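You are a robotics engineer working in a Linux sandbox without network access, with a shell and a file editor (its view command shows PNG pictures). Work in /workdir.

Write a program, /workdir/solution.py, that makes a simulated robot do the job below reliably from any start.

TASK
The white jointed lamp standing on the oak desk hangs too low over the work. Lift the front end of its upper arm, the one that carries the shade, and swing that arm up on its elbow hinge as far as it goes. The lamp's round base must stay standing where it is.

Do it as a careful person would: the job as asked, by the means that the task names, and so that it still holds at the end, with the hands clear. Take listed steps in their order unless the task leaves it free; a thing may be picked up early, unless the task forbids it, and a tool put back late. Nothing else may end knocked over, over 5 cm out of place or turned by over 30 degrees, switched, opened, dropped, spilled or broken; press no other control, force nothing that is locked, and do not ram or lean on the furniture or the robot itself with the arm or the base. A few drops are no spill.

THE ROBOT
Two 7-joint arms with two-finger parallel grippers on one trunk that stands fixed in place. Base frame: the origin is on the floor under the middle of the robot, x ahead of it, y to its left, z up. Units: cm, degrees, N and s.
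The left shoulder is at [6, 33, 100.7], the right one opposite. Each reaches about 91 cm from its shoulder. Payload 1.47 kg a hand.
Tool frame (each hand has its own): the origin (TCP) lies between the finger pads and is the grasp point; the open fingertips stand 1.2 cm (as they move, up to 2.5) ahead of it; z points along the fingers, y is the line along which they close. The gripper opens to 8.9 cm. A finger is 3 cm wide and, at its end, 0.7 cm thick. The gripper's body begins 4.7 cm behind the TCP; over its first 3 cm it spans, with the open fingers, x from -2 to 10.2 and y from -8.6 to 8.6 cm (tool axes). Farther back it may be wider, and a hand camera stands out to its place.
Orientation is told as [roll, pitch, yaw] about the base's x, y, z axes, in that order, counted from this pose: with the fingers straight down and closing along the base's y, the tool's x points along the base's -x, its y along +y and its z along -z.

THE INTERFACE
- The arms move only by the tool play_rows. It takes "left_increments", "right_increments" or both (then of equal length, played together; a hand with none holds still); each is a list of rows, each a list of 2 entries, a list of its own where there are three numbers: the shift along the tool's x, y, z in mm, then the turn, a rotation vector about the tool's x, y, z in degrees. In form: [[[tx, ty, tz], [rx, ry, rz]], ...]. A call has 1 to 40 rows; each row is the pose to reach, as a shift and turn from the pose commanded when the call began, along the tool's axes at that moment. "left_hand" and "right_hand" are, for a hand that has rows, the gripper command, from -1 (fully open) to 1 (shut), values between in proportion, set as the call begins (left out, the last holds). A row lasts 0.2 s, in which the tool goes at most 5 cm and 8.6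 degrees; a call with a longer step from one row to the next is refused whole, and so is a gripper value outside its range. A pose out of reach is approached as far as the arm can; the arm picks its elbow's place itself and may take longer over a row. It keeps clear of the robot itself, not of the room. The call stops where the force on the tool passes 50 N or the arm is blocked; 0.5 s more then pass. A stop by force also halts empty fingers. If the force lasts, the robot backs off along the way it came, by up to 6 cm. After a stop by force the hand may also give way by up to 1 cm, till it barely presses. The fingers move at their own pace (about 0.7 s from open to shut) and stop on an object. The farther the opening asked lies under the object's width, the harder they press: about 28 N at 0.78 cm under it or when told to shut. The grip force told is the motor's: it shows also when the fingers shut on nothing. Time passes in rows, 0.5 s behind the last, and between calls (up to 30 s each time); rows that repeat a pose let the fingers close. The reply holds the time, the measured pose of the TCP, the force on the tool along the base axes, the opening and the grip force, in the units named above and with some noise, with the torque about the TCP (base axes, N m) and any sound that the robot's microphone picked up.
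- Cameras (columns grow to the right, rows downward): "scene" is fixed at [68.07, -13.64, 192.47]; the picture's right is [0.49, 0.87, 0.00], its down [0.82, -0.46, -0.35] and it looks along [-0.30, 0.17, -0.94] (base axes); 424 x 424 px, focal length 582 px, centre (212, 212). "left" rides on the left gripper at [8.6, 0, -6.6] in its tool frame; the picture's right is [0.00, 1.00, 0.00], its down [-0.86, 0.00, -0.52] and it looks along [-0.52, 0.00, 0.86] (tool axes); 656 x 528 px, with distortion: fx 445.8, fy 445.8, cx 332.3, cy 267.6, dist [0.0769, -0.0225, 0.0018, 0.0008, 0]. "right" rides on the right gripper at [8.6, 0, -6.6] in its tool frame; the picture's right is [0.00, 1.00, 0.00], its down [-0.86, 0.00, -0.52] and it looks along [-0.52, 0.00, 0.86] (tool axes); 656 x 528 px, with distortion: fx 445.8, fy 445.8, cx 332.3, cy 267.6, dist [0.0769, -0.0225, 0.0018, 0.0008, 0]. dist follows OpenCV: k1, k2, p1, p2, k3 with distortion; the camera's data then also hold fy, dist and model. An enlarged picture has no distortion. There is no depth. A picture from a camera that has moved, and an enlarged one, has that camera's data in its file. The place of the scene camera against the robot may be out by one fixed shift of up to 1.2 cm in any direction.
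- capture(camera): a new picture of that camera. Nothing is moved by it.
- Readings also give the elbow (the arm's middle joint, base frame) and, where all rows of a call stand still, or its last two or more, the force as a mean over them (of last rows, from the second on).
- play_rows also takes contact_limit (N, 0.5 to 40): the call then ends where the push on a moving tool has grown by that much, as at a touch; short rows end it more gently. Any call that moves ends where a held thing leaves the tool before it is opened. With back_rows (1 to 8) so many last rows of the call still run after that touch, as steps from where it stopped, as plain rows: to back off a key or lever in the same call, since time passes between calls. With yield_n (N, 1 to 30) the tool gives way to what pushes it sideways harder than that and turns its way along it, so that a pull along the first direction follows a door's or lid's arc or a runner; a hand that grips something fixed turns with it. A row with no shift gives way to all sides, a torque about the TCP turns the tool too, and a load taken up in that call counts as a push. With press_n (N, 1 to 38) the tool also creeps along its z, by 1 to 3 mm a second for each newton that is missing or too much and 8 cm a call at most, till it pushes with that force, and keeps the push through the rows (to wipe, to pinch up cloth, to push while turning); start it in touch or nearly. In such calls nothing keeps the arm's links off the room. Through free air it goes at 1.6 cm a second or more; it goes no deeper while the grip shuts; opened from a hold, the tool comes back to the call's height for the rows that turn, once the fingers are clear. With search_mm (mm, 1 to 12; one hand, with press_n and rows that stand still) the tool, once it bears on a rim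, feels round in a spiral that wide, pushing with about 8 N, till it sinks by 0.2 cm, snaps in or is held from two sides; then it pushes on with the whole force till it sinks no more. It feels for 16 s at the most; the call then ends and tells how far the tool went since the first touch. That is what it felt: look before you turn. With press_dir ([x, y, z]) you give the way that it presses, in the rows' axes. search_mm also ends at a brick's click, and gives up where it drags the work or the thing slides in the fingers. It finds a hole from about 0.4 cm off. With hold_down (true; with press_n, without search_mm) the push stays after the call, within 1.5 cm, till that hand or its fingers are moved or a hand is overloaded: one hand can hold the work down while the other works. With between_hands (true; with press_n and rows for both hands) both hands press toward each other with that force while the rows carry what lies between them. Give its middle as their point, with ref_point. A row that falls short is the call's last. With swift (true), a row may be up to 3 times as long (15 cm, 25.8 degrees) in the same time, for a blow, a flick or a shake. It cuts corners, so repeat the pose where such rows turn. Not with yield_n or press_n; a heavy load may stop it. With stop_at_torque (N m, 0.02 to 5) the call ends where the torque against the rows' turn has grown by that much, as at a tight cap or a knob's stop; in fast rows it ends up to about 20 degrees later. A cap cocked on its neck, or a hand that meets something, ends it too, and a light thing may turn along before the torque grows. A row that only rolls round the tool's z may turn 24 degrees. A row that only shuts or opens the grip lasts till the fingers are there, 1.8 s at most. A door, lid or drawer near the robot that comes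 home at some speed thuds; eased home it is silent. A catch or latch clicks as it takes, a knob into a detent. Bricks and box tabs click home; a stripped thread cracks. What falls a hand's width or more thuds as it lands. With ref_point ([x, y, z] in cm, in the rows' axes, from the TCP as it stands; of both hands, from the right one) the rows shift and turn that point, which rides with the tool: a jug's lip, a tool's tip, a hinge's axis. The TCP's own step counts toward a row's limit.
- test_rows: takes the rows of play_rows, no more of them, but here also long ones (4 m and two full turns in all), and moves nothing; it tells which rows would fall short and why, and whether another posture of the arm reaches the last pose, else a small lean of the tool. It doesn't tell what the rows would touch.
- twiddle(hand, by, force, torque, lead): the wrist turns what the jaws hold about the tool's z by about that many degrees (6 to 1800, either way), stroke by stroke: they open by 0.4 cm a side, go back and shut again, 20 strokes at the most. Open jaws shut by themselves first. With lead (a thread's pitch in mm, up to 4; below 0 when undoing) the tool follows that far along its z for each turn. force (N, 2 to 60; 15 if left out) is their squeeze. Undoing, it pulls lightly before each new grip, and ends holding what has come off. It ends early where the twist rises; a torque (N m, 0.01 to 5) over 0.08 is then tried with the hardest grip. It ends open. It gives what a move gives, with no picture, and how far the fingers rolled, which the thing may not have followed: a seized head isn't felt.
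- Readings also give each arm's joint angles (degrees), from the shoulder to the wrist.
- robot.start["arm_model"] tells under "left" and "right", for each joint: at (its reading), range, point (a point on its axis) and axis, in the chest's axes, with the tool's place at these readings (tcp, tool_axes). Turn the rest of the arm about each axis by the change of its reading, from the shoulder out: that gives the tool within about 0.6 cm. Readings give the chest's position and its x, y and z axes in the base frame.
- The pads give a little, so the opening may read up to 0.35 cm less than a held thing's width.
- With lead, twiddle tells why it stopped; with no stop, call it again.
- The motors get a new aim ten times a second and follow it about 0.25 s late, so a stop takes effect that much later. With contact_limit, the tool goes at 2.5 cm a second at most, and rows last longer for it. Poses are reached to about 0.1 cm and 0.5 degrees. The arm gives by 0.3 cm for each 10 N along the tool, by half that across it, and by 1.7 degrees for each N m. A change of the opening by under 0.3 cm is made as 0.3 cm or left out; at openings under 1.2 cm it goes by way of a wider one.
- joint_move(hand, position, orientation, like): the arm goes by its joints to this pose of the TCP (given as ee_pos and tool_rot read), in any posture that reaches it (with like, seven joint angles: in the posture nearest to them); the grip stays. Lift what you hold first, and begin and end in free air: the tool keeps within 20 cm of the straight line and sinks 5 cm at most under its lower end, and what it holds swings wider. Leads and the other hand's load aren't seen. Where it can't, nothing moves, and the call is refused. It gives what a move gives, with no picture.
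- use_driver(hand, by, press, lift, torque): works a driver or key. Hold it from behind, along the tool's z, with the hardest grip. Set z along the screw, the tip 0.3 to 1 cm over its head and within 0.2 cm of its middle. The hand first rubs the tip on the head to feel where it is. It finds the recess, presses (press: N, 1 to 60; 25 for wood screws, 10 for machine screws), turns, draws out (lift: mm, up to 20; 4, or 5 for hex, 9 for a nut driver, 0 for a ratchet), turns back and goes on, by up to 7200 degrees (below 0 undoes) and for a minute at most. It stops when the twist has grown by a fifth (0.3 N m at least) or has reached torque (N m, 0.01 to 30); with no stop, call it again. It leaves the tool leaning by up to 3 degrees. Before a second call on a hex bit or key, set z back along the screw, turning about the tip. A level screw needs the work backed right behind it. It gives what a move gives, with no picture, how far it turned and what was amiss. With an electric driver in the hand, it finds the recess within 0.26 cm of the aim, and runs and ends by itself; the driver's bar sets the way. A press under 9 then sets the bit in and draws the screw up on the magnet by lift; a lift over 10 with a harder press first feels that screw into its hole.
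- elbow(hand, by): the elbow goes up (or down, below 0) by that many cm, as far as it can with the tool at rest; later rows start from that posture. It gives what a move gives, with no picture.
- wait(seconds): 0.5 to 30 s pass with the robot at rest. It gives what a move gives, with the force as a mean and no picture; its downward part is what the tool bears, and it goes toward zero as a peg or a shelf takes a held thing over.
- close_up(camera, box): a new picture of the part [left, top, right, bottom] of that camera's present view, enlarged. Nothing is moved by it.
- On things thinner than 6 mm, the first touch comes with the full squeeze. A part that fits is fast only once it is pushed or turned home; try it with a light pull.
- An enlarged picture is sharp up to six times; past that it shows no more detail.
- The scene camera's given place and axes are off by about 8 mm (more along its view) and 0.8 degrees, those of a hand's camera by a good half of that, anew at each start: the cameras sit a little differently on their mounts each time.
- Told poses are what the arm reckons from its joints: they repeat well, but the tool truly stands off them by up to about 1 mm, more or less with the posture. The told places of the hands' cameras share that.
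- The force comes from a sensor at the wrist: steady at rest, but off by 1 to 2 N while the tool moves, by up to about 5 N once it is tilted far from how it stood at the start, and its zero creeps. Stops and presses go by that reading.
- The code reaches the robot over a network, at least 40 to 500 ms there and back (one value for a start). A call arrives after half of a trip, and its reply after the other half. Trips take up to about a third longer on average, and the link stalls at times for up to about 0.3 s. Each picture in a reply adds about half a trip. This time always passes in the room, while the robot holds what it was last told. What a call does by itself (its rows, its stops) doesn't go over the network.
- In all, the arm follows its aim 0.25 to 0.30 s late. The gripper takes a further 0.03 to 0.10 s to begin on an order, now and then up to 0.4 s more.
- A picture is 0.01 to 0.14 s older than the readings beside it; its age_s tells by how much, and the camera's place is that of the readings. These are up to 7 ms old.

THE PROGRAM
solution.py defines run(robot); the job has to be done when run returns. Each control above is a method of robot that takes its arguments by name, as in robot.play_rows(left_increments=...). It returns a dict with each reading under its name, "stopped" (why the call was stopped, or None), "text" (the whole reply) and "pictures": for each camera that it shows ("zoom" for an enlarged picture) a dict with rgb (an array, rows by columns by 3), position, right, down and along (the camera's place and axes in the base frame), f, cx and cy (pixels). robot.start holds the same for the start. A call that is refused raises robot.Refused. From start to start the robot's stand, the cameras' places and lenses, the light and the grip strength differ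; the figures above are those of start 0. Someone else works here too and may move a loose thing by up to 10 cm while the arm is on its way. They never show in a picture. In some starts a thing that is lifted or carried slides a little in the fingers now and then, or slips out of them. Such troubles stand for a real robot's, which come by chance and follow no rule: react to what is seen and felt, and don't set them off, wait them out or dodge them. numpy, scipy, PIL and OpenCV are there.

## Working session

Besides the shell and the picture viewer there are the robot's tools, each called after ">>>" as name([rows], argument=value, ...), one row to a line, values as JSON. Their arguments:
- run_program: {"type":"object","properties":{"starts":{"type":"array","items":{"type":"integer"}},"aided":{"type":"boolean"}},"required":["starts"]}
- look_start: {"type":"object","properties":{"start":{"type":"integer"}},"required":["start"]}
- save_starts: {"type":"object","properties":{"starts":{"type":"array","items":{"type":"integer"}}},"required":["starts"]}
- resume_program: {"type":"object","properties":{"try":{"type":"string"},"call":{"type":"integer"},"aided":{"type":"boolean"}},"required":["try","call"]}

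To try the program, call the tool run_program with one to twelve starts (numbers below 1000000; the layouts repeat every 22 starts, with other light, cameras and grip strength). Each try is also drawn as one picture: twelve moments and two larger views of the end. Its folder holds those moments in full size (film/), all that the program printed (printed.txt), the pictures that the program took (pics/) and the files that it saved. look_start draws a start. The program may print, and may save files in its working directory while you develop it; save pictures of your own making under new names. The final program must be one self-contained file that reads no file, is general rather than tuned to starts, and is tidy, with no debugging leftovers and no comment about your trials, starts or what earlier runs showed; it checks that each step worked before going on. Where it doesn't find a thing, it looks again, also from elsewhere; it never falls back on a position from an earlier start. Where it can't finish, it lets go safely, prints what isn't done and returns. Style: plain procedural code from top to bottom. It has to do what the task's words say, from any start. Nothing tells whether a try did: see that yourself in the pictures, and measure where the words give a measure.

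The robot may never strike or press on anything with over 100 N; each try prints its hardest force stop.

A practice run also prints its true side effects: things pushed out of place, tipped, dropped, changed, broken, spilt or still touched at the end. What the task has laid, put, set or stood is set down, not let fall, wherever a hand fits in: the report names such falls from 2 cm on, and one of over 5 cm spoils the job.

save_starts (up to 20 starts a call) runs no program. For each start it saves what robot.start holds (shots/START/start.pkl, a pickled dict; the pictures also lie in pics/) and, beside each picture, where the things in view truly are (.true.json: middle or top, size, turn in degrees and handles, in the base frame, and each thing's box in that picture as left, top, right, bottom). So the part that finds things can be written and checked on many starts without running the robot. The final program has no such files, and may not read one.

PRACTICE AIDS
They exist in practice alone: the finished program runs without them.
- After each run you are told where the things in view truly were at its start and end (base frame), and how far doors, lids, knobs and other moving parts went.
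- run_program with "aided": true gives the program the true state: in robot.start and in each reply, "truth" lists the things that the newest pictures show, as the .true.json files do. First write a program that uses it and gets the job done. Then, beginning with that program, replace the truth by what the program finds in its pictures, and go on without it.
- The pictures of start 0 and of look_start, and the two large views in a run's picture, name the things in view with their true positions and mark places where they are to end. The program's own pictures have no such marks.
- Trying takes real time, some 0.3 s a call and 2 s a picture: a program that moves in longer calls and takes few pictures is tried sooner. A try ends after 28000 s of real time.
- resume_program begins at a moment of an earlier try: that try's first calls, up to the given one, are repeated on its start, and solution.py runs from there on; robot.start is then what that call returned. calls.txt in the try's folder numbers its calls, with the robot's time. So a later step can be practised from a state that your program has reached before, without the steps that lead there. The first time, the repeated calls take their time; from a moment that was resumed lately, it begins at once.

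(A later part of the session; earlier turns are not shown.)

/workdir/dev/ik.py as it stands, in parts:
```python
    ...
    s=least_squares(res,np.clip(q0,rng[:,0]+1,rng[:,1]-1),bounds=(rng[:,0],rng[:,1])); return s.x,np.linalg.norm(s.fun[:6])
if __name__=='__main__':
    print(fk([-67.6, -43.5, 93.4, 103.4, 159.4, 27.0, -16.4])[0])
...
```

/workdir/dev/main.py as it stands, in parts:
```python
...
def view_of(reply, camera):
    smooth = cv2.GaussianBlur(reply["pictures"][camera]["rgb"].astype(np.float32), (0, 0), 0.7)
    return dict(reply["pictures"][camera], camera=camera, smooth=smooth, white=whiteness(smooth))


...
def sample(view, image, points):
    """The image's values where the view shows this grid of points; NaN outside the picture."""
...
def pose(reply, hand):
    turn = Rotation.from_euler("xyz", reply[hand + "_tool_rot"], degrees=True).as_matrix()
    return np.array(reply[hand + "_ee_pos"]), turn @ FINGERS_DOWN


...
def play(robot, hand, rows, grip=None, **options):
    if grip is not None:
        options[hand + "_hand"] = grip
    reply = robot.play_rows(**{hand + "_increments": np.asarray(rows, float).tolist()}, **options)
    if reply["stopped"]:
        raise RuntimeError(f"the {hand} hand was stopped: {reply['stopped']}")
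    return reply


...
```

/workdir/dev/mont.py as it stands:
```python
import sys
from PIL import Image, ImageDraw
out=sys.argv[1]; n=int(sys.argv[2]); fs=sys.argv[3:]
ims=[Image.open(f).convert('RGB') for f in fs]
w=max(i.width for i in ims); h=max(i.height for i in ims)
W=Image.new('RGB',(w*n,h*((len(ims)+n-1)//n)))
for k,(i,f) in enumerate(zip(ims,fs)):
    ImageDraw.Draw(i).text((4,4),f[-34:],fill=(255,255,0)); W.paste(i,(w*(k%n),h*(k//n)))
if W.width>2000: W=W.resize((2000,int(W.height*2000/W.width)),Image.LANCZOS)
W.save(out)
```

```bash
cd /workdir; for s in 1 2; do paste <(grep -B1 ">> swing" runs/012_start$s/printed.txt | grep "cap left" | cut -c1-70) <(grep ">> swing" runs/012_start$s/printed.txt) <(grep -B2 ">> swing" runs/012_start$s/printed.txt | grep "play_" | sed 's/.*F /F /; s/None.*//'); done; ls runs/012_start0/pics;  python dev/mont.py dev/m.png 3 runs/012_start0/pics/024_left.png runs/012_start0/pics/035_left.png runs/012_start1/pics/029_left.png runs/012_start1/pics/089_left.png runs/012_start1/pics/158_left.png runs/012_start2/pics/158_left.png
```

```text
29 cap left [('upper', 0.0, [75.9, 7.1, 112.7]), ('lower', 0.2, [75.0,	   >> swing 1.00 11.13 0.00 0.90	F [-1.92, -1.79, -2.63] T [0.25, -0.26, 0.16] 1.12 26.0 
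32 cap left [('upper', 0.6, [76.0, 7.1, 112.7]), ('lower', 0.2, [75.0,	   >> swing 2.00 11.87 0.26 2.04	F [-0.72, -0.63, -8.59] T [0.31, -0.29, -0.02] 1.12 25.6 
35 cap left [('upper', 1.6, [76.0, 7.1, 112.7]), ('lower', 0.1, [75.0,	   >> swing 3.00 12.97 0.16 2.14	F [-0.81, -0.62, -9.66] T [0.23, -0.22, 0.1] 1.12 26.3 
38 cap left [('upper', 2.7, [76.0, 7.1, 112.7]), ('lower', 0.1, [75.0,	   >> swing 4.00 13.97 0.16 1.99	F [-0.85, -0.61, -8.96] T [0.21, -0.23, 0.06] 1.12 26.3 
41 cap left [('upper', 3.7, [76.0, 7.1, 112.7]), ('lower', 0.0, [75.0,	   >> swing 5.00 14.99 0.13 2.08	F [-0.56, -0.47, -9.17] T [0.27, -0.27, 0.05] 1.12 25.8 
44 cap left [('upper', 4.5, [76.0, 7.2, 112.7]), ('lower', 0.0, [75.0,	   >> swing 6.00 15.87 0.26 2.16	F [-0.67, -0.48, -9.55] T [0.27, -0.29, 0.02] 1.12 26.0 
47 cap left [('upper', 5.4, [76.0, 7.2, 112.7]), ('lower', -0.0, [75.0	   >> swing 7.00 16.77 0.36 2.14	F [-0.73, -0.24, -9.59] T [0.22, -0.33, 0.01] 1.12 26.0 
50 cap left [('upper', 6.6, [76.0, 7.2, 112.7]), ('lower', -0.0, [75.0	   >> swing 8.00 17.58 0.55 2.06	F [-1.06, 0.19, -9.21] T [0.29, -0.26, 0.03] 1.12 25.8 
53 cap left [('upper', 7.4, [76.0, 7.2, 112.7]), ('lower', -0.0, [75.0	   >> swing 9.00 19.02 0.11 2.07	F [-0.68, -0.54, -9.06] T [0.32, -0.26, 0.02] 1.12 25.9 
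56 cap left [('upper', 8.4, [76.0, 7.2, 112.7]), ('lower', -0.0, [75.0	   >> swing 10.00 19.72 0.41 2.11	F [-0.65, -0.53, -9.72] T [0.23, -0.26, 0.06] 1.12 26.1 
59 cap left [('upper', 9.6, [76.0, 7.1, 112.7]), ('lower', -0.0, [75.0	   >> swing 11.00 21.00 0.12 2.06	F [-1.21, 0.12, -9.11] T [0.35, -0.24, 0.07] 1.12 25.8 
62 cap left [('upper', 10.5, [76.0, 7.2, 112.7]), ('lower', -0.0, [75.	   >> swing 12.00 21.53 0.59 1.99	F [-0.86, -0.55, -8.99] T [0.24, -0.28, 0.05] 1.12 26.0 
65 cap left [('upper', 11.5, [76.0, 7.2, 112.7]), ('lower', -0.0, [75.	   >> swing 13.00 22.91 0.21 2.11	F [-0.6, -0.69, -9.42] T [0.32, -0.28, 0.1] 1.12 26.2 
68 cap left [('upper', 12.5, [76.0, 7.2, 112.7]), ('lower', -0.0, [75.	   >> swing 14.00 23.92 0.21 1.96	F [-0.82, -0.57, -8.87] T [0.25, -0.29, 0.01] 1.12 25.9 
71 cap left [('upper', 13.4, [76.0, 7.2, 112.7]), ('lower', -0.0, [75.	   >> swing 15.00 24.85 0.28 2.08	F [-0.84, -0.28, -9.48] T [0.29, -0.31, 0.1] 1.12 25.7 
74 cap left [('upper', 14.2, [76.0, 7.2, 112.7]), ('lower', -0.0, [75.	   >> swing 16.00 25.74 0.39 2.08	F [-1.3, -0.33, -9.09] T [0.36, -0.3, 0.14] 1.12 25.7 
77 cap left [('upper', 15.5, [76.0, 7.2, 112.7]), ('lower', -0.0, [75.	   >> swing 17.00 26.99 0.14 2.02	F [-1.06, -0.5, -9.08] T [0.29, -0.32, 0.08] 1.12 25.9 
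80 cap left [('upper', 16.2, [76.0, 7.2, 112.7]), ('lower', -0.0, [75.	   >> swing 18.00 27.73 0.40 2.03	F [-0.76, -0.35, -9.37] T [0.34, -0.26, 0.06] 1.12 25.6 
83 cap left [('upper', 17.1, [76.1, 7.2, 112.7]), ('lower', -0.0, [75.	   >> swing 19.00 28.75 0.38 2.05	F [-1.21, -0.38, -9.06] T [0.36, -0.31, 0.11] 1.12 25.6 
86 cap left [('upper', 18.3, [76.0, 7.2, 112.7]), ('lower', -0.0, [75.	   >> swing 20.00 29.86 0.27 1.95	F [-1.28, -0.06, -8.86] T [0.34, -0.3, 0.11] 1.12 25.9 
89 cap left [('upper', 19.2, [76.0, 7.2, 112.7]), ('lower', -0.0, [75.	   >> swing 21.00 30.68 0.45 2.01	F [-0.84, -0.24, -9.37] T [0.32, -0.31, 0.06] 1.12 25.7 
92 cap left [('upper', 20.0, [76.1, 7.2, 112.7]), ('lower', -0.0, [75.	   >> swing 22.00 31.60 0.52 2.07	F [-1.07, -0.07, -9.46] T [0.39, -0.33, 0.1] 1.12 26.0 
95 cap left [('upper', 21.0, [76.1, 7.2, 112.7]), ('lower', -0.0, [75.	   >> swing 23.00 32.58 0.54 2.05	F [-0.82, -0.48, -9.17] T [0.41, -0.35, 0.07] 1.12 25.7 
98 cap left [('upper', 22.3, [76.0, 7.2, 112.7]), ('lower', -0.0, [75.	   >> swing 24.00 33.88 0.25 1.94	F [-0.78, -0.52, -8.89] T [0.34, -0.35, 0.0] 1.12 25.3 
101 cap left [('upper', 22.7, [76.1, 7.3, 112.7]), ('lower', -0.0, [75	   >> swing 25.00 34.40 0.73 2.09	F [-1.06, -0.42, -9.1] T [0.39, -0.47, 0.09] 1.12 26.0 
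104 cap left [('upper', 23.9, [76.1, 7.2, 112.7]), ('lower', -0.0, [75	   >> swing 26.00 35.46 0.67 2.02	F [-0.97, -0.13, -9.46] T [0.38, -0.36, 0.1] 1.12 25.5 
107 cap left [('upper', 25.0, [76.1, 7.2, 112.7]), ('lower', -0.0, [75	   >> swing 27.00 36.55 0.58 1.98	F [-0.46, -0.47, -9.31] T [0.36, -0.4, -0.05] 1.12 25.6 
110 cap left [('upper', 25.9, [76.1, 7.2, 112.7]), ('lower', -0.0, [75	   >> swing 28.00 37.48 0.65 2.05	F [-0.79, -0.18, -9.95] T [0.38, -0.36, 0.05] 1.12 25.5 
113 cap left [('upper', 27.1, [76.0, 7.2, 112.7]), ('lower', -0.0, [75	   >> swing 29.00 38.64 0.49 1.97	F [-1.0, -0.53, -9.16] T [0.36, -0.4, 0.03] 1.12 25.7 
116 cap left [('upper', 28.0, [76.0, 7.2, 112.7]), ('lower', -0.0, [75	   >> swing 30.00 39.64 0.49 1.97	F [-0.88, -0.63, -8.97] T [0.42, -0.41, 0.03] 1.16 26.1 
119 cap left [('upper', 28.7, [76.1, 7.3, 112.7]), ('lower', -0.0, [75	   >> swing 31.00 40.41 0.72 2.00	F [-0.9, -0.22, -9.86] T [0.37, -0.39, 0.08] 1.12 26.1 
122 cap left [('upper', 29.5, [76.2, 7.3, 112.7]), ('lower', -0.0, [75	   >> swing 32.00 41.25 0.88 2.02	F [-1.27, -0.13, -8.92] T [0.48, -0.5, 0.11] 1.16 26.2 
125 cap left [('upper', 30.6, [76.1, 7.3, 112.7]), ('lower', -0.0, [75	   >> swing 33.00 42.33 0.80 1.95	F [-1.01, -0.62, -9.04] T [0.42, -0.42, 0.04] 1.16 25.6 
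128 cap left [('upper', 31.7, [76.1, 7.3, 112.7]), ('lower', -0.0, [75	   >> swing 34.00 43.36 0.77 2.04	F [-0.81, -1.09, -9.33] T [0.43, -0.46, 0.1] 1.16 25.8 
131 cap left [('upper', 32.4, [76.2, 7.3, 112.7]), ('lower', -0.0, [75	   >> swing 35.00 44.14 0.98 1.99	F [-1.07, -0.29, -9.0] T [0.48, -0.52, 0.08] 1.16 25.8 
134 cap left [('upper', 33.3, [76.2, 7.3, 112.7]), ('lower', -0.0, [75	   >> swing 36.00 45.08 1.05 1.96	F [-0.76, -0.6, -9.18] T [0.51, -0.42, 0.12] 1.16 26.1 
137 cap left [('upper', 34.0, [76.2, 7.4, 112.8]), ('lower', -0.0, [75	   >> swing 37.00 45.92 1.20 1.95	F [-1.26, -0.33, -8.92] T [0.49, -0.49, 0.09] 1.16 25.7 
140 cap left [('upper', 35.1, [76.2, 7.4, 112.8]), ('lower', -0.0, [75	   >> swing 38.00 46.98 1.15 1.91	F [-0.87, -0.28, -9.49] T [0.46, -0.44, 0.05] 1.16 26.1 
143 cap left [('upper', 36.3, [76.2, 7.4, 112.7]), ('lower', -0.0, [75	   >> swing 39.00 48.07 1.06 1.97	F [-0.9, -0.54, -9.26] T [0.52, -0.5, 0.08] 1.16 26.0 
146 cap left [('upper', 37.1, [76.2, 7.4, 112.7]), ('lower', -0.0, [75	   >> swing 40.00 48.86 1.27 1.95	F [-0.97, -0.46, -9.4] T [0.48, -0.52, 0.05] 1.16 26.0 
149 cap left [('upper', 37.9, [76.2, 7.4, 112.8]), ('lower', -0.0, [75	   >> swing 41.00 49.75 1.38 1.86	F [-0.66, -0.49, -9.02] T [0.48, -0.53, 0.0] 1.16 26.0 
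152 cap left [('upper', 38.8, [76.2, 7.4, 112.8]), ('lower', -0.0, [75	   >> swing 42.00 50.67 1.46 1.98	F [-0.98, -0.51, -9.54] T [0.54, -0.53, 0.07] 1.16 25.8 
155 cap left [('upper', 40.0, [76.2, 7.4, 112.8]), ('lower', -0.0, [75	   >> swing 43.00 51.73 1.39 1.83	F [-0.75, -0.47, -8.66] T [0.57, -0.51, 0.09] 1.16 26.2 
158 cap left [('upper', 40.0, [76.3, 7.5, 112.8]), ('lower', -0.0, [75	   >> swing 44.00 52.07 2.06 1.93	F [-0.39, 0.02, -10.8] T [0.48, -0.57, -0.08] 1.2 26.2 
29 cap left [('upper', 0.6, [70.9, 7.1, 112.7]), ('lower', 0.1, [70.0,	   >> swing 1.00 12.22 0.00 1.37	F [2.36, 0.14, -5.02] T [0.29, -0.02, -0.3] 1.11 28.1 
32 cap left [('upper', 1.6, [70.9, 7.1, 112.7]), ('lower', 0.1, [70.0,	   >> swing 2.00 13.19 0.03 2.10	F [2.42, 0.49, -8.9] T [0.31, -0.02, -0.31] 1.11 27.5 
35 cap left [('upper', 2.5, [71.0, 7.1, 112.7]), ('lower', 0.0, [70.0,	   >> swing 3.00 14.24 -0.02 2.15	F [2.58, 0.49, -9.76] T [0.15, -0.06, -0.3] 1.11 27.7 
38 cap left [('upper', 3.5, [71.0, 7.1, 112.7]), ('lower', 0.0, [70.0,	   >> swing 4.00 15.25 -0.03 2.11	F [2.97, 1.22, -9.68] T [0.23, 0.0, -0.37] 1.11 27.8 
41 cap left [('upper', 4.6, [71.0, 7.1, 112.7]), ('lower', -0.0, [70.0	   >> swing 5.00 16.35 -0.13 2.09	F [2.6, 1.17, -9.51] T [0.22, -0.03, -0.3] 1.11 28.0 
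44 cap left [('upper', 6.0, [71.0, 7.1, 112.7]), ('lower', -0.0, [70.0	   >> swing 6.00 17.71 -0.49 2.09	F [2.62, 1.12, -10.05] T [0.13, 0.01, -0.31] 1.11 27.8 
47 cap left [('upper', 7.1, [71.0, 7.1, 112.7]), ('lower', -0.0, [70.0	   >> swing 7.00 19.31 -1.09 2.13	F [4.1, 2.52, -11.07] T [0.13, 0.02, -0.36] 1.11 28.6 
50 cap left [('upper', 8.1, [71.0, 7.1, 112.7]), ('lower', -0.0, [70.0	   >> swing 8.00 20.35 -1.13 2.15	F [4.06, 2.42, -10.97] T [0.23, 0.06, -0.33] 1.11 27.3 
53 cap left [('upper', 9.1, [71.0, 7.1, 112.7]), ('lower', -0.0, [70.0	   >> swing 9.00 20.81 -0.59 2.07	F [4.47, 2.73, -10.99] T [0.19, 0.05, -0.23] 1.11 28.0 
56 cap left [('upper', 9.9, [71.0, 7.1, 112.7]), ('lower', -0.0, [70.0	   >> swing 10.00 21.63 -0.41 2.14	F [3.97, 2.69, -11.65] T [0.13, 0.07, -0.38] 1.11 27.8 
59 cap left [('upper', 11.1, [71.0, 7.1, 112.7]), ('lower', -0.0, [70.	   >> swing 11.00 22.75 -0.53 2.11	F [4.46, 2.87, -11.97] T [0.05, 0.02, -0.52] 1.11 27.8 
62 cap left [('upper', 12.0, [71.0, 7.1, 112.7]), ('lower', -0.0, [70.	   >> swing 12.00 23.62 -0.40 2.17	F [4.22, 2.91, -11.53] T [0.24, 0.0, -0.27] 1.11 28.3 
65 cap left [('upper', 13.1, [71.0, 7.1, 112.7]), ('lower', -0.0, [70.	   >> swing 13.00 24.72 -0.50 2.10	F [4.19, 2.73, -11.55] T [0.1, -0.07, -0.4] 1.11 27.9 
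68 cap left [('upper', 14.0, [71.0, 7.1, 112.7]), ('lower', -0.0, [70.	   >> swing 14.00 25.61 -0.39 2.15	F [4.17, 2.57, -11.96] T [0.19, 0.05, -0.31] 1.11 27.8 
71 cap left [('upper', 15.0, [71.0, 7.1, 112.7]), ('lower', -0.0, [70.	   >> swing 15.00 26.70 -0.48 2.05	F [4.67, 2.87, -11.41] T [0.21, -0.04, -0.28] 1.11 28.1 
74 cap left [('upper', 16.0, [71.0, 7.1, 112.7]), ('lower', -0.0, [70.	   >> swing 16.00 27.63 -0.41 2.15	F [4.62, 2.49, -12.07] T [0.24, 0.02, -0.38] 1.11 28.0 
77 cap left [('upper', 17.2, [71.0, 7.1, 112.7]), ('lower', -0.0, [70.	   >> swing 17.00 28.76 -0.54 1.98	F [3.84, 2.78, -11.41] T [0.13, -0.03, -0.32] 1.11 27.6 
80 cap left [('upper', 17.7, [71.0, 7.1, 112.7]), ('lower', -0.0, [70.	   >> swing 18.00 29.30 -0.08 2.17	F [4.27, 2.36, -12.41] T [0.23, 0.04, -0.16] 1.11 28.8 
83 cap left [('upper', 19.0, [71.0, 7.1, 112.7]), ('lower', -0.0, [70.	   >> swing 19.00 30.63 -0.41 2.14	F [4.18, 2.26, -12.06] T [0.27, 0.01, -0.35] 1.11 27.9 
86 cap left [('upper', 19.9, [71.0, 7.1, 112.7]), ('lower', -0.0, [70.	   >> swing 20.00 31.46 -0.24 2.08	F [4.31, 2.21, -12.53] T [0.15, 0.02, -0.4] 1.11 27.8 
89 cap left [('upper', 21.0, [71.0, 7.1, 112.7]), ('lower', -0.0, [70.	   >> swing 21.00 32.62 -0.40 2.00	F [3.67, 2.75, -11.88] T [0.18, -0.03, -0.27] 1.11 27.7 
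92 cap left [('upper', 22.0, [71.0, 7.1, 112.7]), ('lower', -0.0, [70.	   >> swing 22.00 33.51 -0.29 2.04	F [4.2, 1.96, -12.52] T [0.11, -0.02, -0.3] 1.11 27.8 
95 cap left [('upper', 22.9, [71.0, 7.1, 112.7]), ('lower', -0.0, [70.	   >> swing 23.00 34.47 -0.25 2.06	F [3.65, 2.26, -12.67] T [0.16, 0.03, -0.32] 1.11 28.0 
98 cap left [('upper', 24.1, [71.0, 7.1, 112.7]), ('lower', -0.0, [70.	   >> swing 24.00 35.75 -0.53 2.04	F [4.07, 1.68, -12.04] T [0.26, -0.02, -0.3] 1.11 28.1 
101 cap left [('upper', 25.0, [71.0, 7.1, 112.7]), ('lower', -0.0, [70	   >> swing 25.00 36.50 -0.28 2.11	F [3.31, 2.01, -12.72] T [0.17, -0.06, -0.3] 1.11 27.7 
104 cap left [('upper', 25.8, [71.0, 7.1, 112.7]), ('lower', -0.0, [70	   >> swing 26.00 37.39 -0.17 2.05	F [3.45, 1.27, -12.73] T [0.14, 0.04, -0.29] 1.11 28.2 
107 cap left [('upper', 27.1, [71.0, 7.1, 112.7]), ('lower', -0.0, [70	   >> swing 27.00 38.63 -0.41 1.92	F [3.79, 1.59, -12.08] T [0.2, 0.0, -0.32] 1.11 27.8 
110 cap left [('upper', 27.8, [71.0, 7.1, 112.7]), ('lower', -0.0, [70	   >> swing 28.00 39.26 -0.04 2.05	F [3.55, 2.05, -13.11] T [0.12, -0.12, -0.43] 1.11 27.8 
113 cap left [('upper', 28.9, [70.9, 7.1, 112.7]), ('lower', -0.0, [70	   >> swing 29.00 40.38 -0.16 2.01	F [4.01, 1.71, -12.56] T [0.25, -0.1, -0.27] 1.11 27.4 
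116 cap left [('upper', 29.8, [71.0, 7.1, 112.7]), ('lower', -0.0, [70	   >> swing 30.00 41.31 -0.09 2.03	F [3.13, 1.36, -12.68] T [0.25, 0.02, -0.32] 1.11 27.9 
119 cap left [('upper', 31.0, [70.9, 7.1, 112.7]), ('lower', -0.0, [70	   >> swing 31.00 42.58 -0.35 2.08	F [3.09, 1.08, -13.16] T [0.21, -0.02, -0.32] 1.11 28.4 
122 cap left [('upper', 31.9, [70.9, 7.1, 112.7]), ('lower', -0.0, [70	   >> swing 32.00 43.44 -0.22 2.13	F [4.6, 1.85, -14.58] T [0.23, -0.13, -0.39] 1.11 28.4 
125 cap left [('upper', 32.9, [70.9, 7.1, 112.7]), ('lower', -0.0, [70	   >> swing 33.00 44.46 -0.24 2.03	F [3.67, 1.41, -14.03] T [0.15, -0.05, -0.26] 1.11 28.1 
128 cap left [('upper', 34.0, [70.9, 7.1, 112.7]), ('lower', -0.0, [70	   >> swing 34.00 45.39 -0.17 1.99	F [3.5, 1.84, -14.12] T [0.15, -0.09, -0.36] 1.11 28.2 
131 cap left [('upper', 34.8, [70.9, 7.1, 112.7]), ('lower', -0.0, [70	   >> swing 35.00 46.25 -0.03 1.93	F [3.4, 1.72, -14.05] T [0.17, 0.0, -0.32] 1.11 28.3 
134 cap left [('upper', 35.9, [70.9, 7.1, 112.7]), ('lower', -0.0, [70	   >> swing 36.00 47.27 -0.05 2.01	F [3.05, 1.32, -14.38] T [0.2, 0.03, -0.22] 1.11 27.9 
137 cap left [('upper', 36.9, [70.9, 7.1, 112.7]), ('lower', -0.0, [70	   >> swing 37.00 48.48 -0.26 2.03	F [2.89, 1.52, -14.73] T [0.23, 0.03, -0.33] 1.11 27.9 
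140 cap left [('upper', 38.0, [70.9, 7.1, 112.7]), ('lower', -0.0, [70	   >> swing 38.00 49.32 -0.10 2.04	F [2.95, 1.32, -14.96] T [0.19, -0.03, -0.3] 1.11 27.2 
143 cap left [('upper', 38.9, [70.9, 7.1, 112.7]), ('lower', -0.0, [70	   >> swing 39.00 50.45 -0.23 2.02	F [2.85, 1.43, -15.17] T [0.2, 0.0, -0.36] 1.11 27.8 
146 cap left [('upper', 39.9, [70.9, 7.1, 112.7]), ('lower', -0.0, [70	   >> swing 40.00 51.34 -0.12 2.02	F [2.69, 1.27, -15.21] T [0.2, -0.02, -0.26] 1.11 28.3 
149 cap left [('upper', 40.0, [71.1, 7.2, 112.7]), ('lower', -0.0, [70	   >> swing 41.00 51.75 0.47 2.28	F [3.33, 1.35, -16.2] T [0.34, -0.22, -0.31] 1.11 27.6 
152 cap left [('upper', 40.0, [71.2, 7.5, 112.8]), ('lower', -0.0, [70	   >> swing 42.00 52.11 1.11 2.46	F [3.91, 1.79, -17.28] T [0.49, -0.34, -0.35] 1.11 28.3 
155 cap left [('upper', 40.0, [71.4, 7.7, 112.8]), ('lower', -0.0, [70	   >> swing 43.00 52.45 1.77 2.67	F [4.5, 2.45, -18.48] T [0.67, -0.52, -0.33] 1.17 27.9 
158 cap left [('upper', 40.0, [71.5, 7.8, 112.8]), ('lower', -0.0, [70	   >> swing 44.00 52.70 2.52 2.69	F [4.58, 2.66, -19.21] T [0.72, -0.5, -0.33] 1.2 28.1 
000_left.json
000_left.png
000_right.json
000_right.png
000_scene.json
000_scene.png
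006_left.json
006_left.png
007_right.json
007_right.png
008_scene.json
008_scene.png
009_right.json
009_right.png
012_left.json
012_left.png
015_left.json
015_left.png
020_left.json
020_left.png
021_right.json
021_right.png
028_left.json
028_left.png
029_right.json
029_right.png
034_left.json
034_left.png
037_left.json
037_left.png
040_left.json
040_left.pngTraceback (most recent call last):
  File "/workdir/dev/mont.py", line 4, in <module>
    ims=[Image.open(f).convert('RGB') for f in fs]
         ~~~~~~~~~~^^^
    fp = builtins.open(filename, "rb")
FileNotFoundError: [Errno 2] No such file or directory: 'runs/012_start0/pics/024_left.png'
```

View /workdir/dev/m.png

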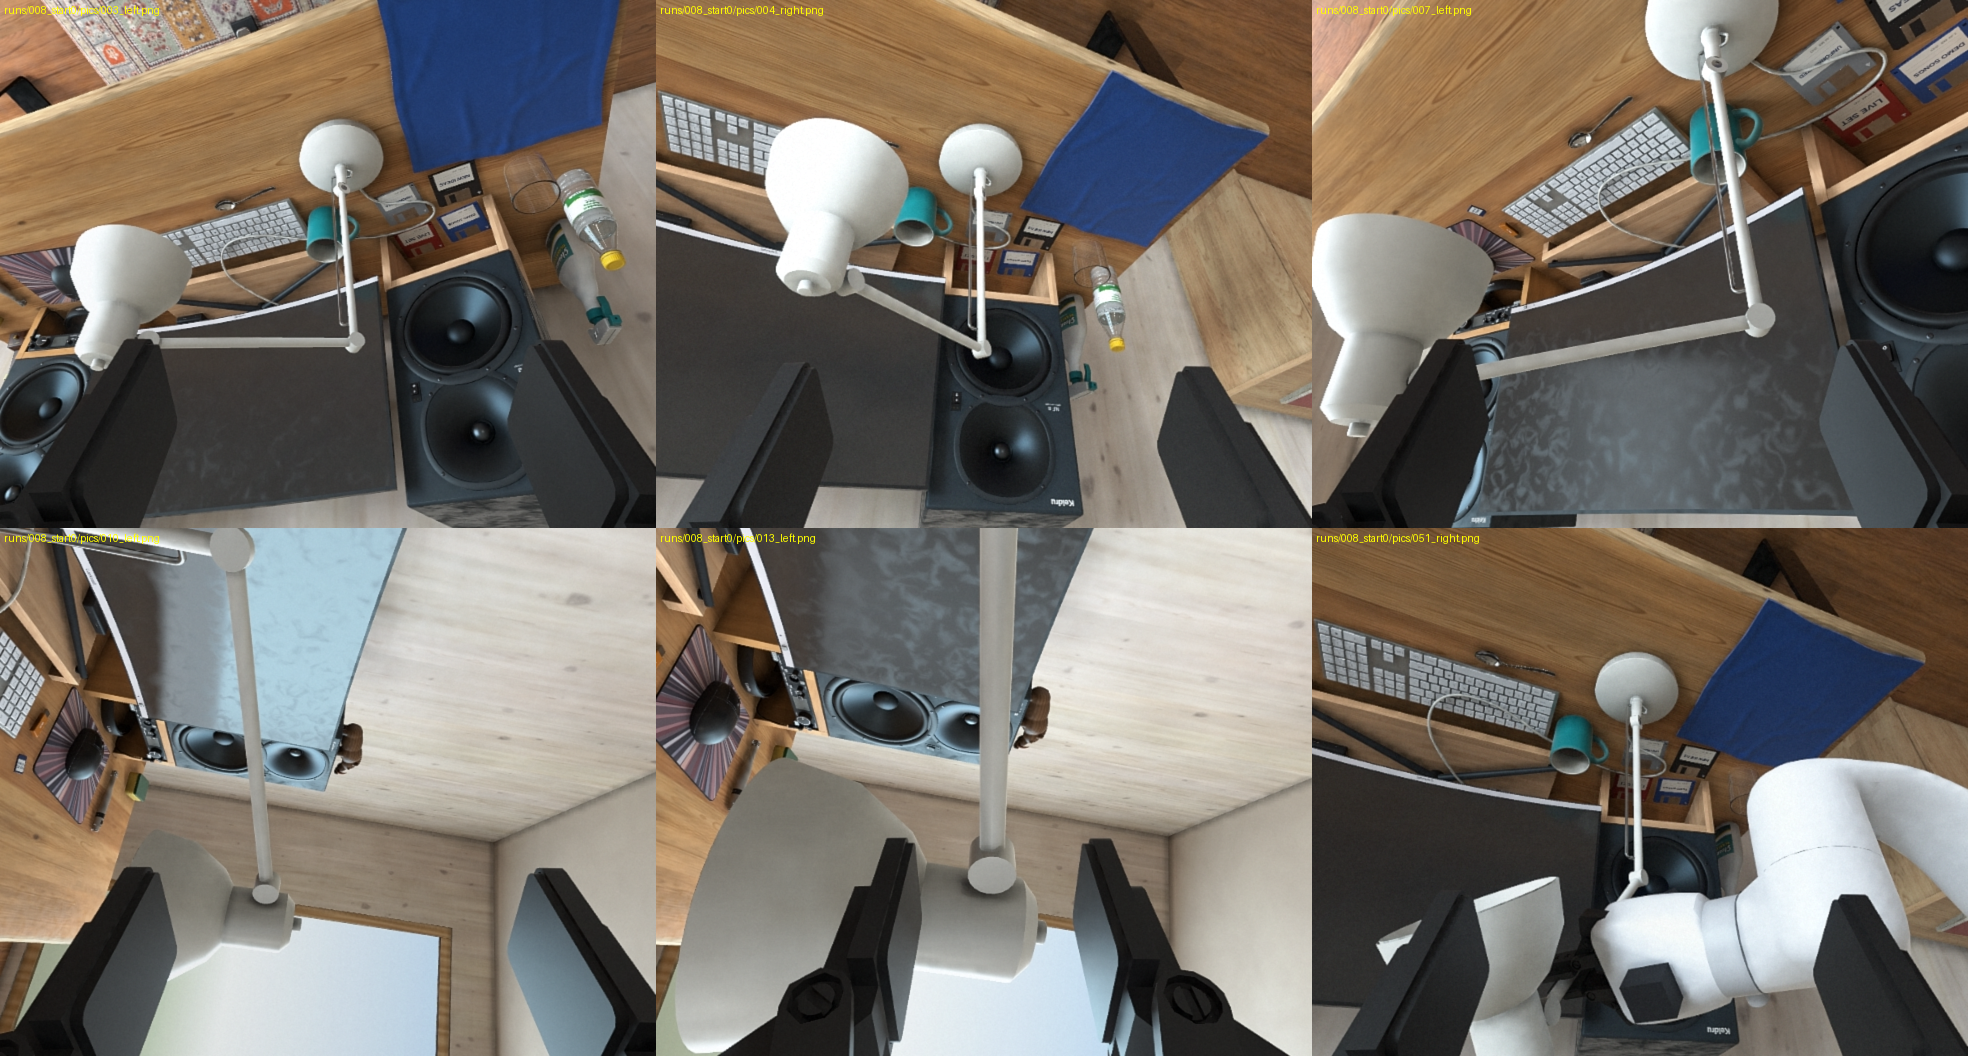

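```bash
cd /workdir; a=($(ls runs/012_start1/pics/*left.png)); b=($(ls runs/012_start2/pics/*left.png)); python dev/mont.py dev/m.png 3 runs/012_start0/pics/028_left.png runs/012_start0/pics/040_left.png ${a[8]} ${a[30]} ${a[48]} ${b[48]}; grep -n "play_" runs/012_start2/printed.txt | sed -n 9,14p | cut -c1-220
```

```text
29:33 play_ l 39.4 [58.85, -7.29, 117.26] [89.7, -13.9, -129.7] F [2.58, 0.49, -9.76] T [0.15, -0.06, -0.3] 1.11 27.7 None [8, 4, 29, 107, 174, 20, -72]
32:36 play_ l 41.9 [58.93, -7.2, 117.63] [89.8, -15.0, -129.7] F [2.97, 1.22, -9.68] T [0.23, 0.0, -0.37] 1.11 27.8 None [8, 4, 30, 106, 174, 20, -71]
35:39 play_ l 44.3 [58.98, -7.12, 117.97] [89.9, -16.1, -129.8] F [2.6, 1.17, -9.51] T [0.22, -0.03, -0.3] 1.11 28.0 None [8, 4, 30, 106, 173, 19, -69]
38:42 play_ l 47.5 [59.08, -7.02, 118.43] [90.0, -17.4, -129.8] F [2.62, 1.12, -10.05] T [0.13, 0.01, -0.31] 1.11 27.8 None [8, 4, 30, 106, 173, 19, -67]
41:45 play_ l 50.0 [59.17, -6.96, 118.81] [89.8, -18.5, -129.7] F [4.1, 2.52, -11.07] T [0.13, 0.02, -0.36] 1.11 28.6 None [8, 4, 30, 105, 172, 18, -66]
44:48 play_ l 52.4 [59.22, -6.86, 119.11] [89.9, -19.5, -129.7] F [4.06, 2.42, -10.97] T [0.23, 0.06, -0.33] 1.11 27.3 None [8, 4, 30, 105, 172, 18, -64]
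```

View /workdir/dev/m.png

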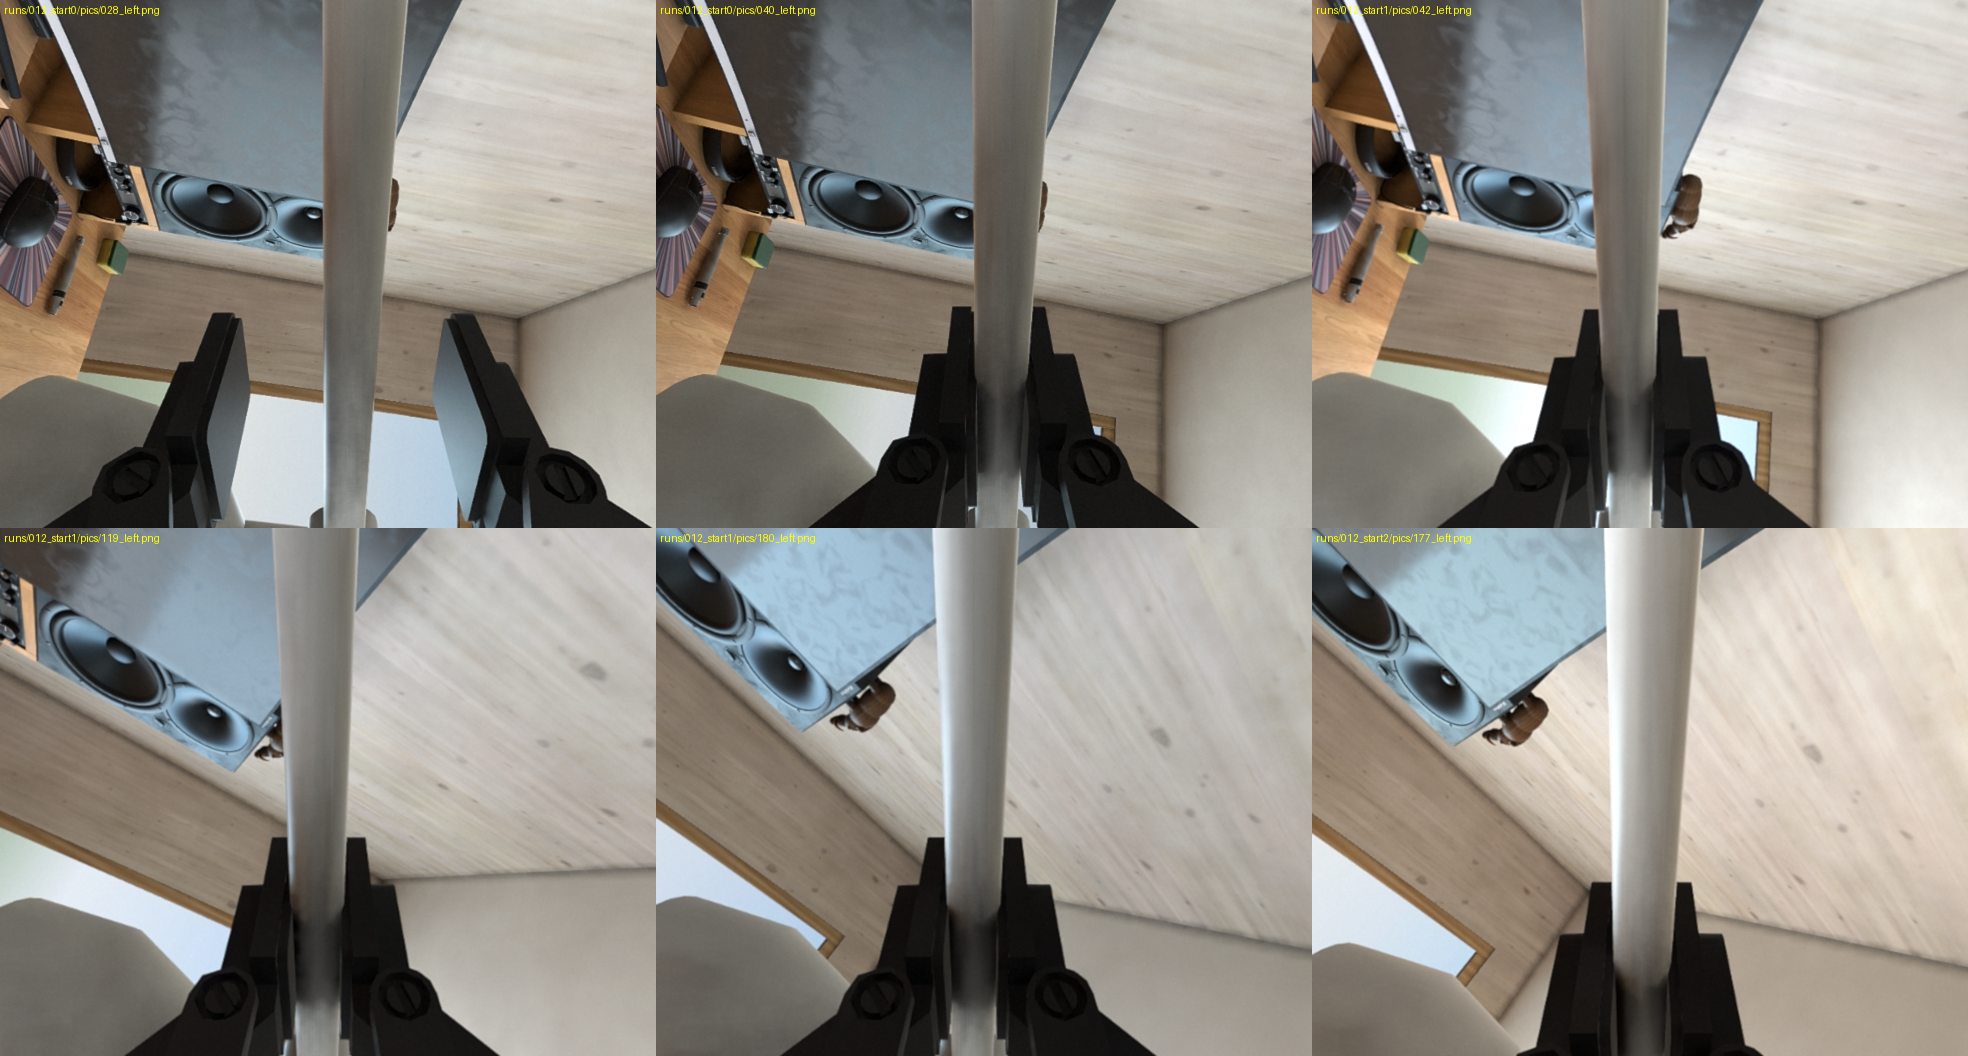

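```bash
cd /workdir; cat > dev/grip.py <<'EOF'
import sys,pickle,glob; sys.path.insert(0,'dev')
from main import *
def load(d):
    start,log=pickle.load(open(d+'/log.pkl','rb'))
    out=[]; last=None; play=None; n=0
    for name,kw,q in log:
        if name=='wait': last=q
        if name=='play_rows':
            play=(kw,q)
        if name=='capture' and kw['camera']=='left' and last is not None and last['left_width']<2:
            T={t['name']:t for t in q.get('truth',[])}
            out.append(dict(view=view_of(q,'left'),wait=last,play=play[1],row=play[0]['left_increments'][0],T=T))
    return out
if __name__=='__main__':
    ims=[]
    for d in sys.argv[1:]:
        S=load(d)
        for s in S[::6]+[S[-1]]:
            p,a=pose(s['wait'],'left')
            line=np.linspace(p+a@[8.5,0,0],p+a@[1,0,0],200); off=np.arange(-1.2,1.2,0.015)
            st=sample(s['view'],s['view']['smooth'],line[:,None]+off[:,None]*a[:,1])
            g=np.nan_to_num(np.linalg.norm(np.gradient(cv2.GaussianBlur(st,(9,1),1.2),axis=1),axis=2)); g=g/(g+6)
            ims.append(np.vstack([np.nan_to_num(st),255*g[...,None].repeat(3,2)]))
    while len(ims)%11: ims.append(ims[0]*0)
    im=np.vstack([np.hstack(ims[k:k+11]) for k in range(0,len(ims),11)])
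    cv2.imwrite('dev/m.png',im[...,::-1].astype(np.uint8))
EOF
python dev/grip.py runs/012_start0 runs/012_start1 runs/012_start2
```

```text
(no output)
```

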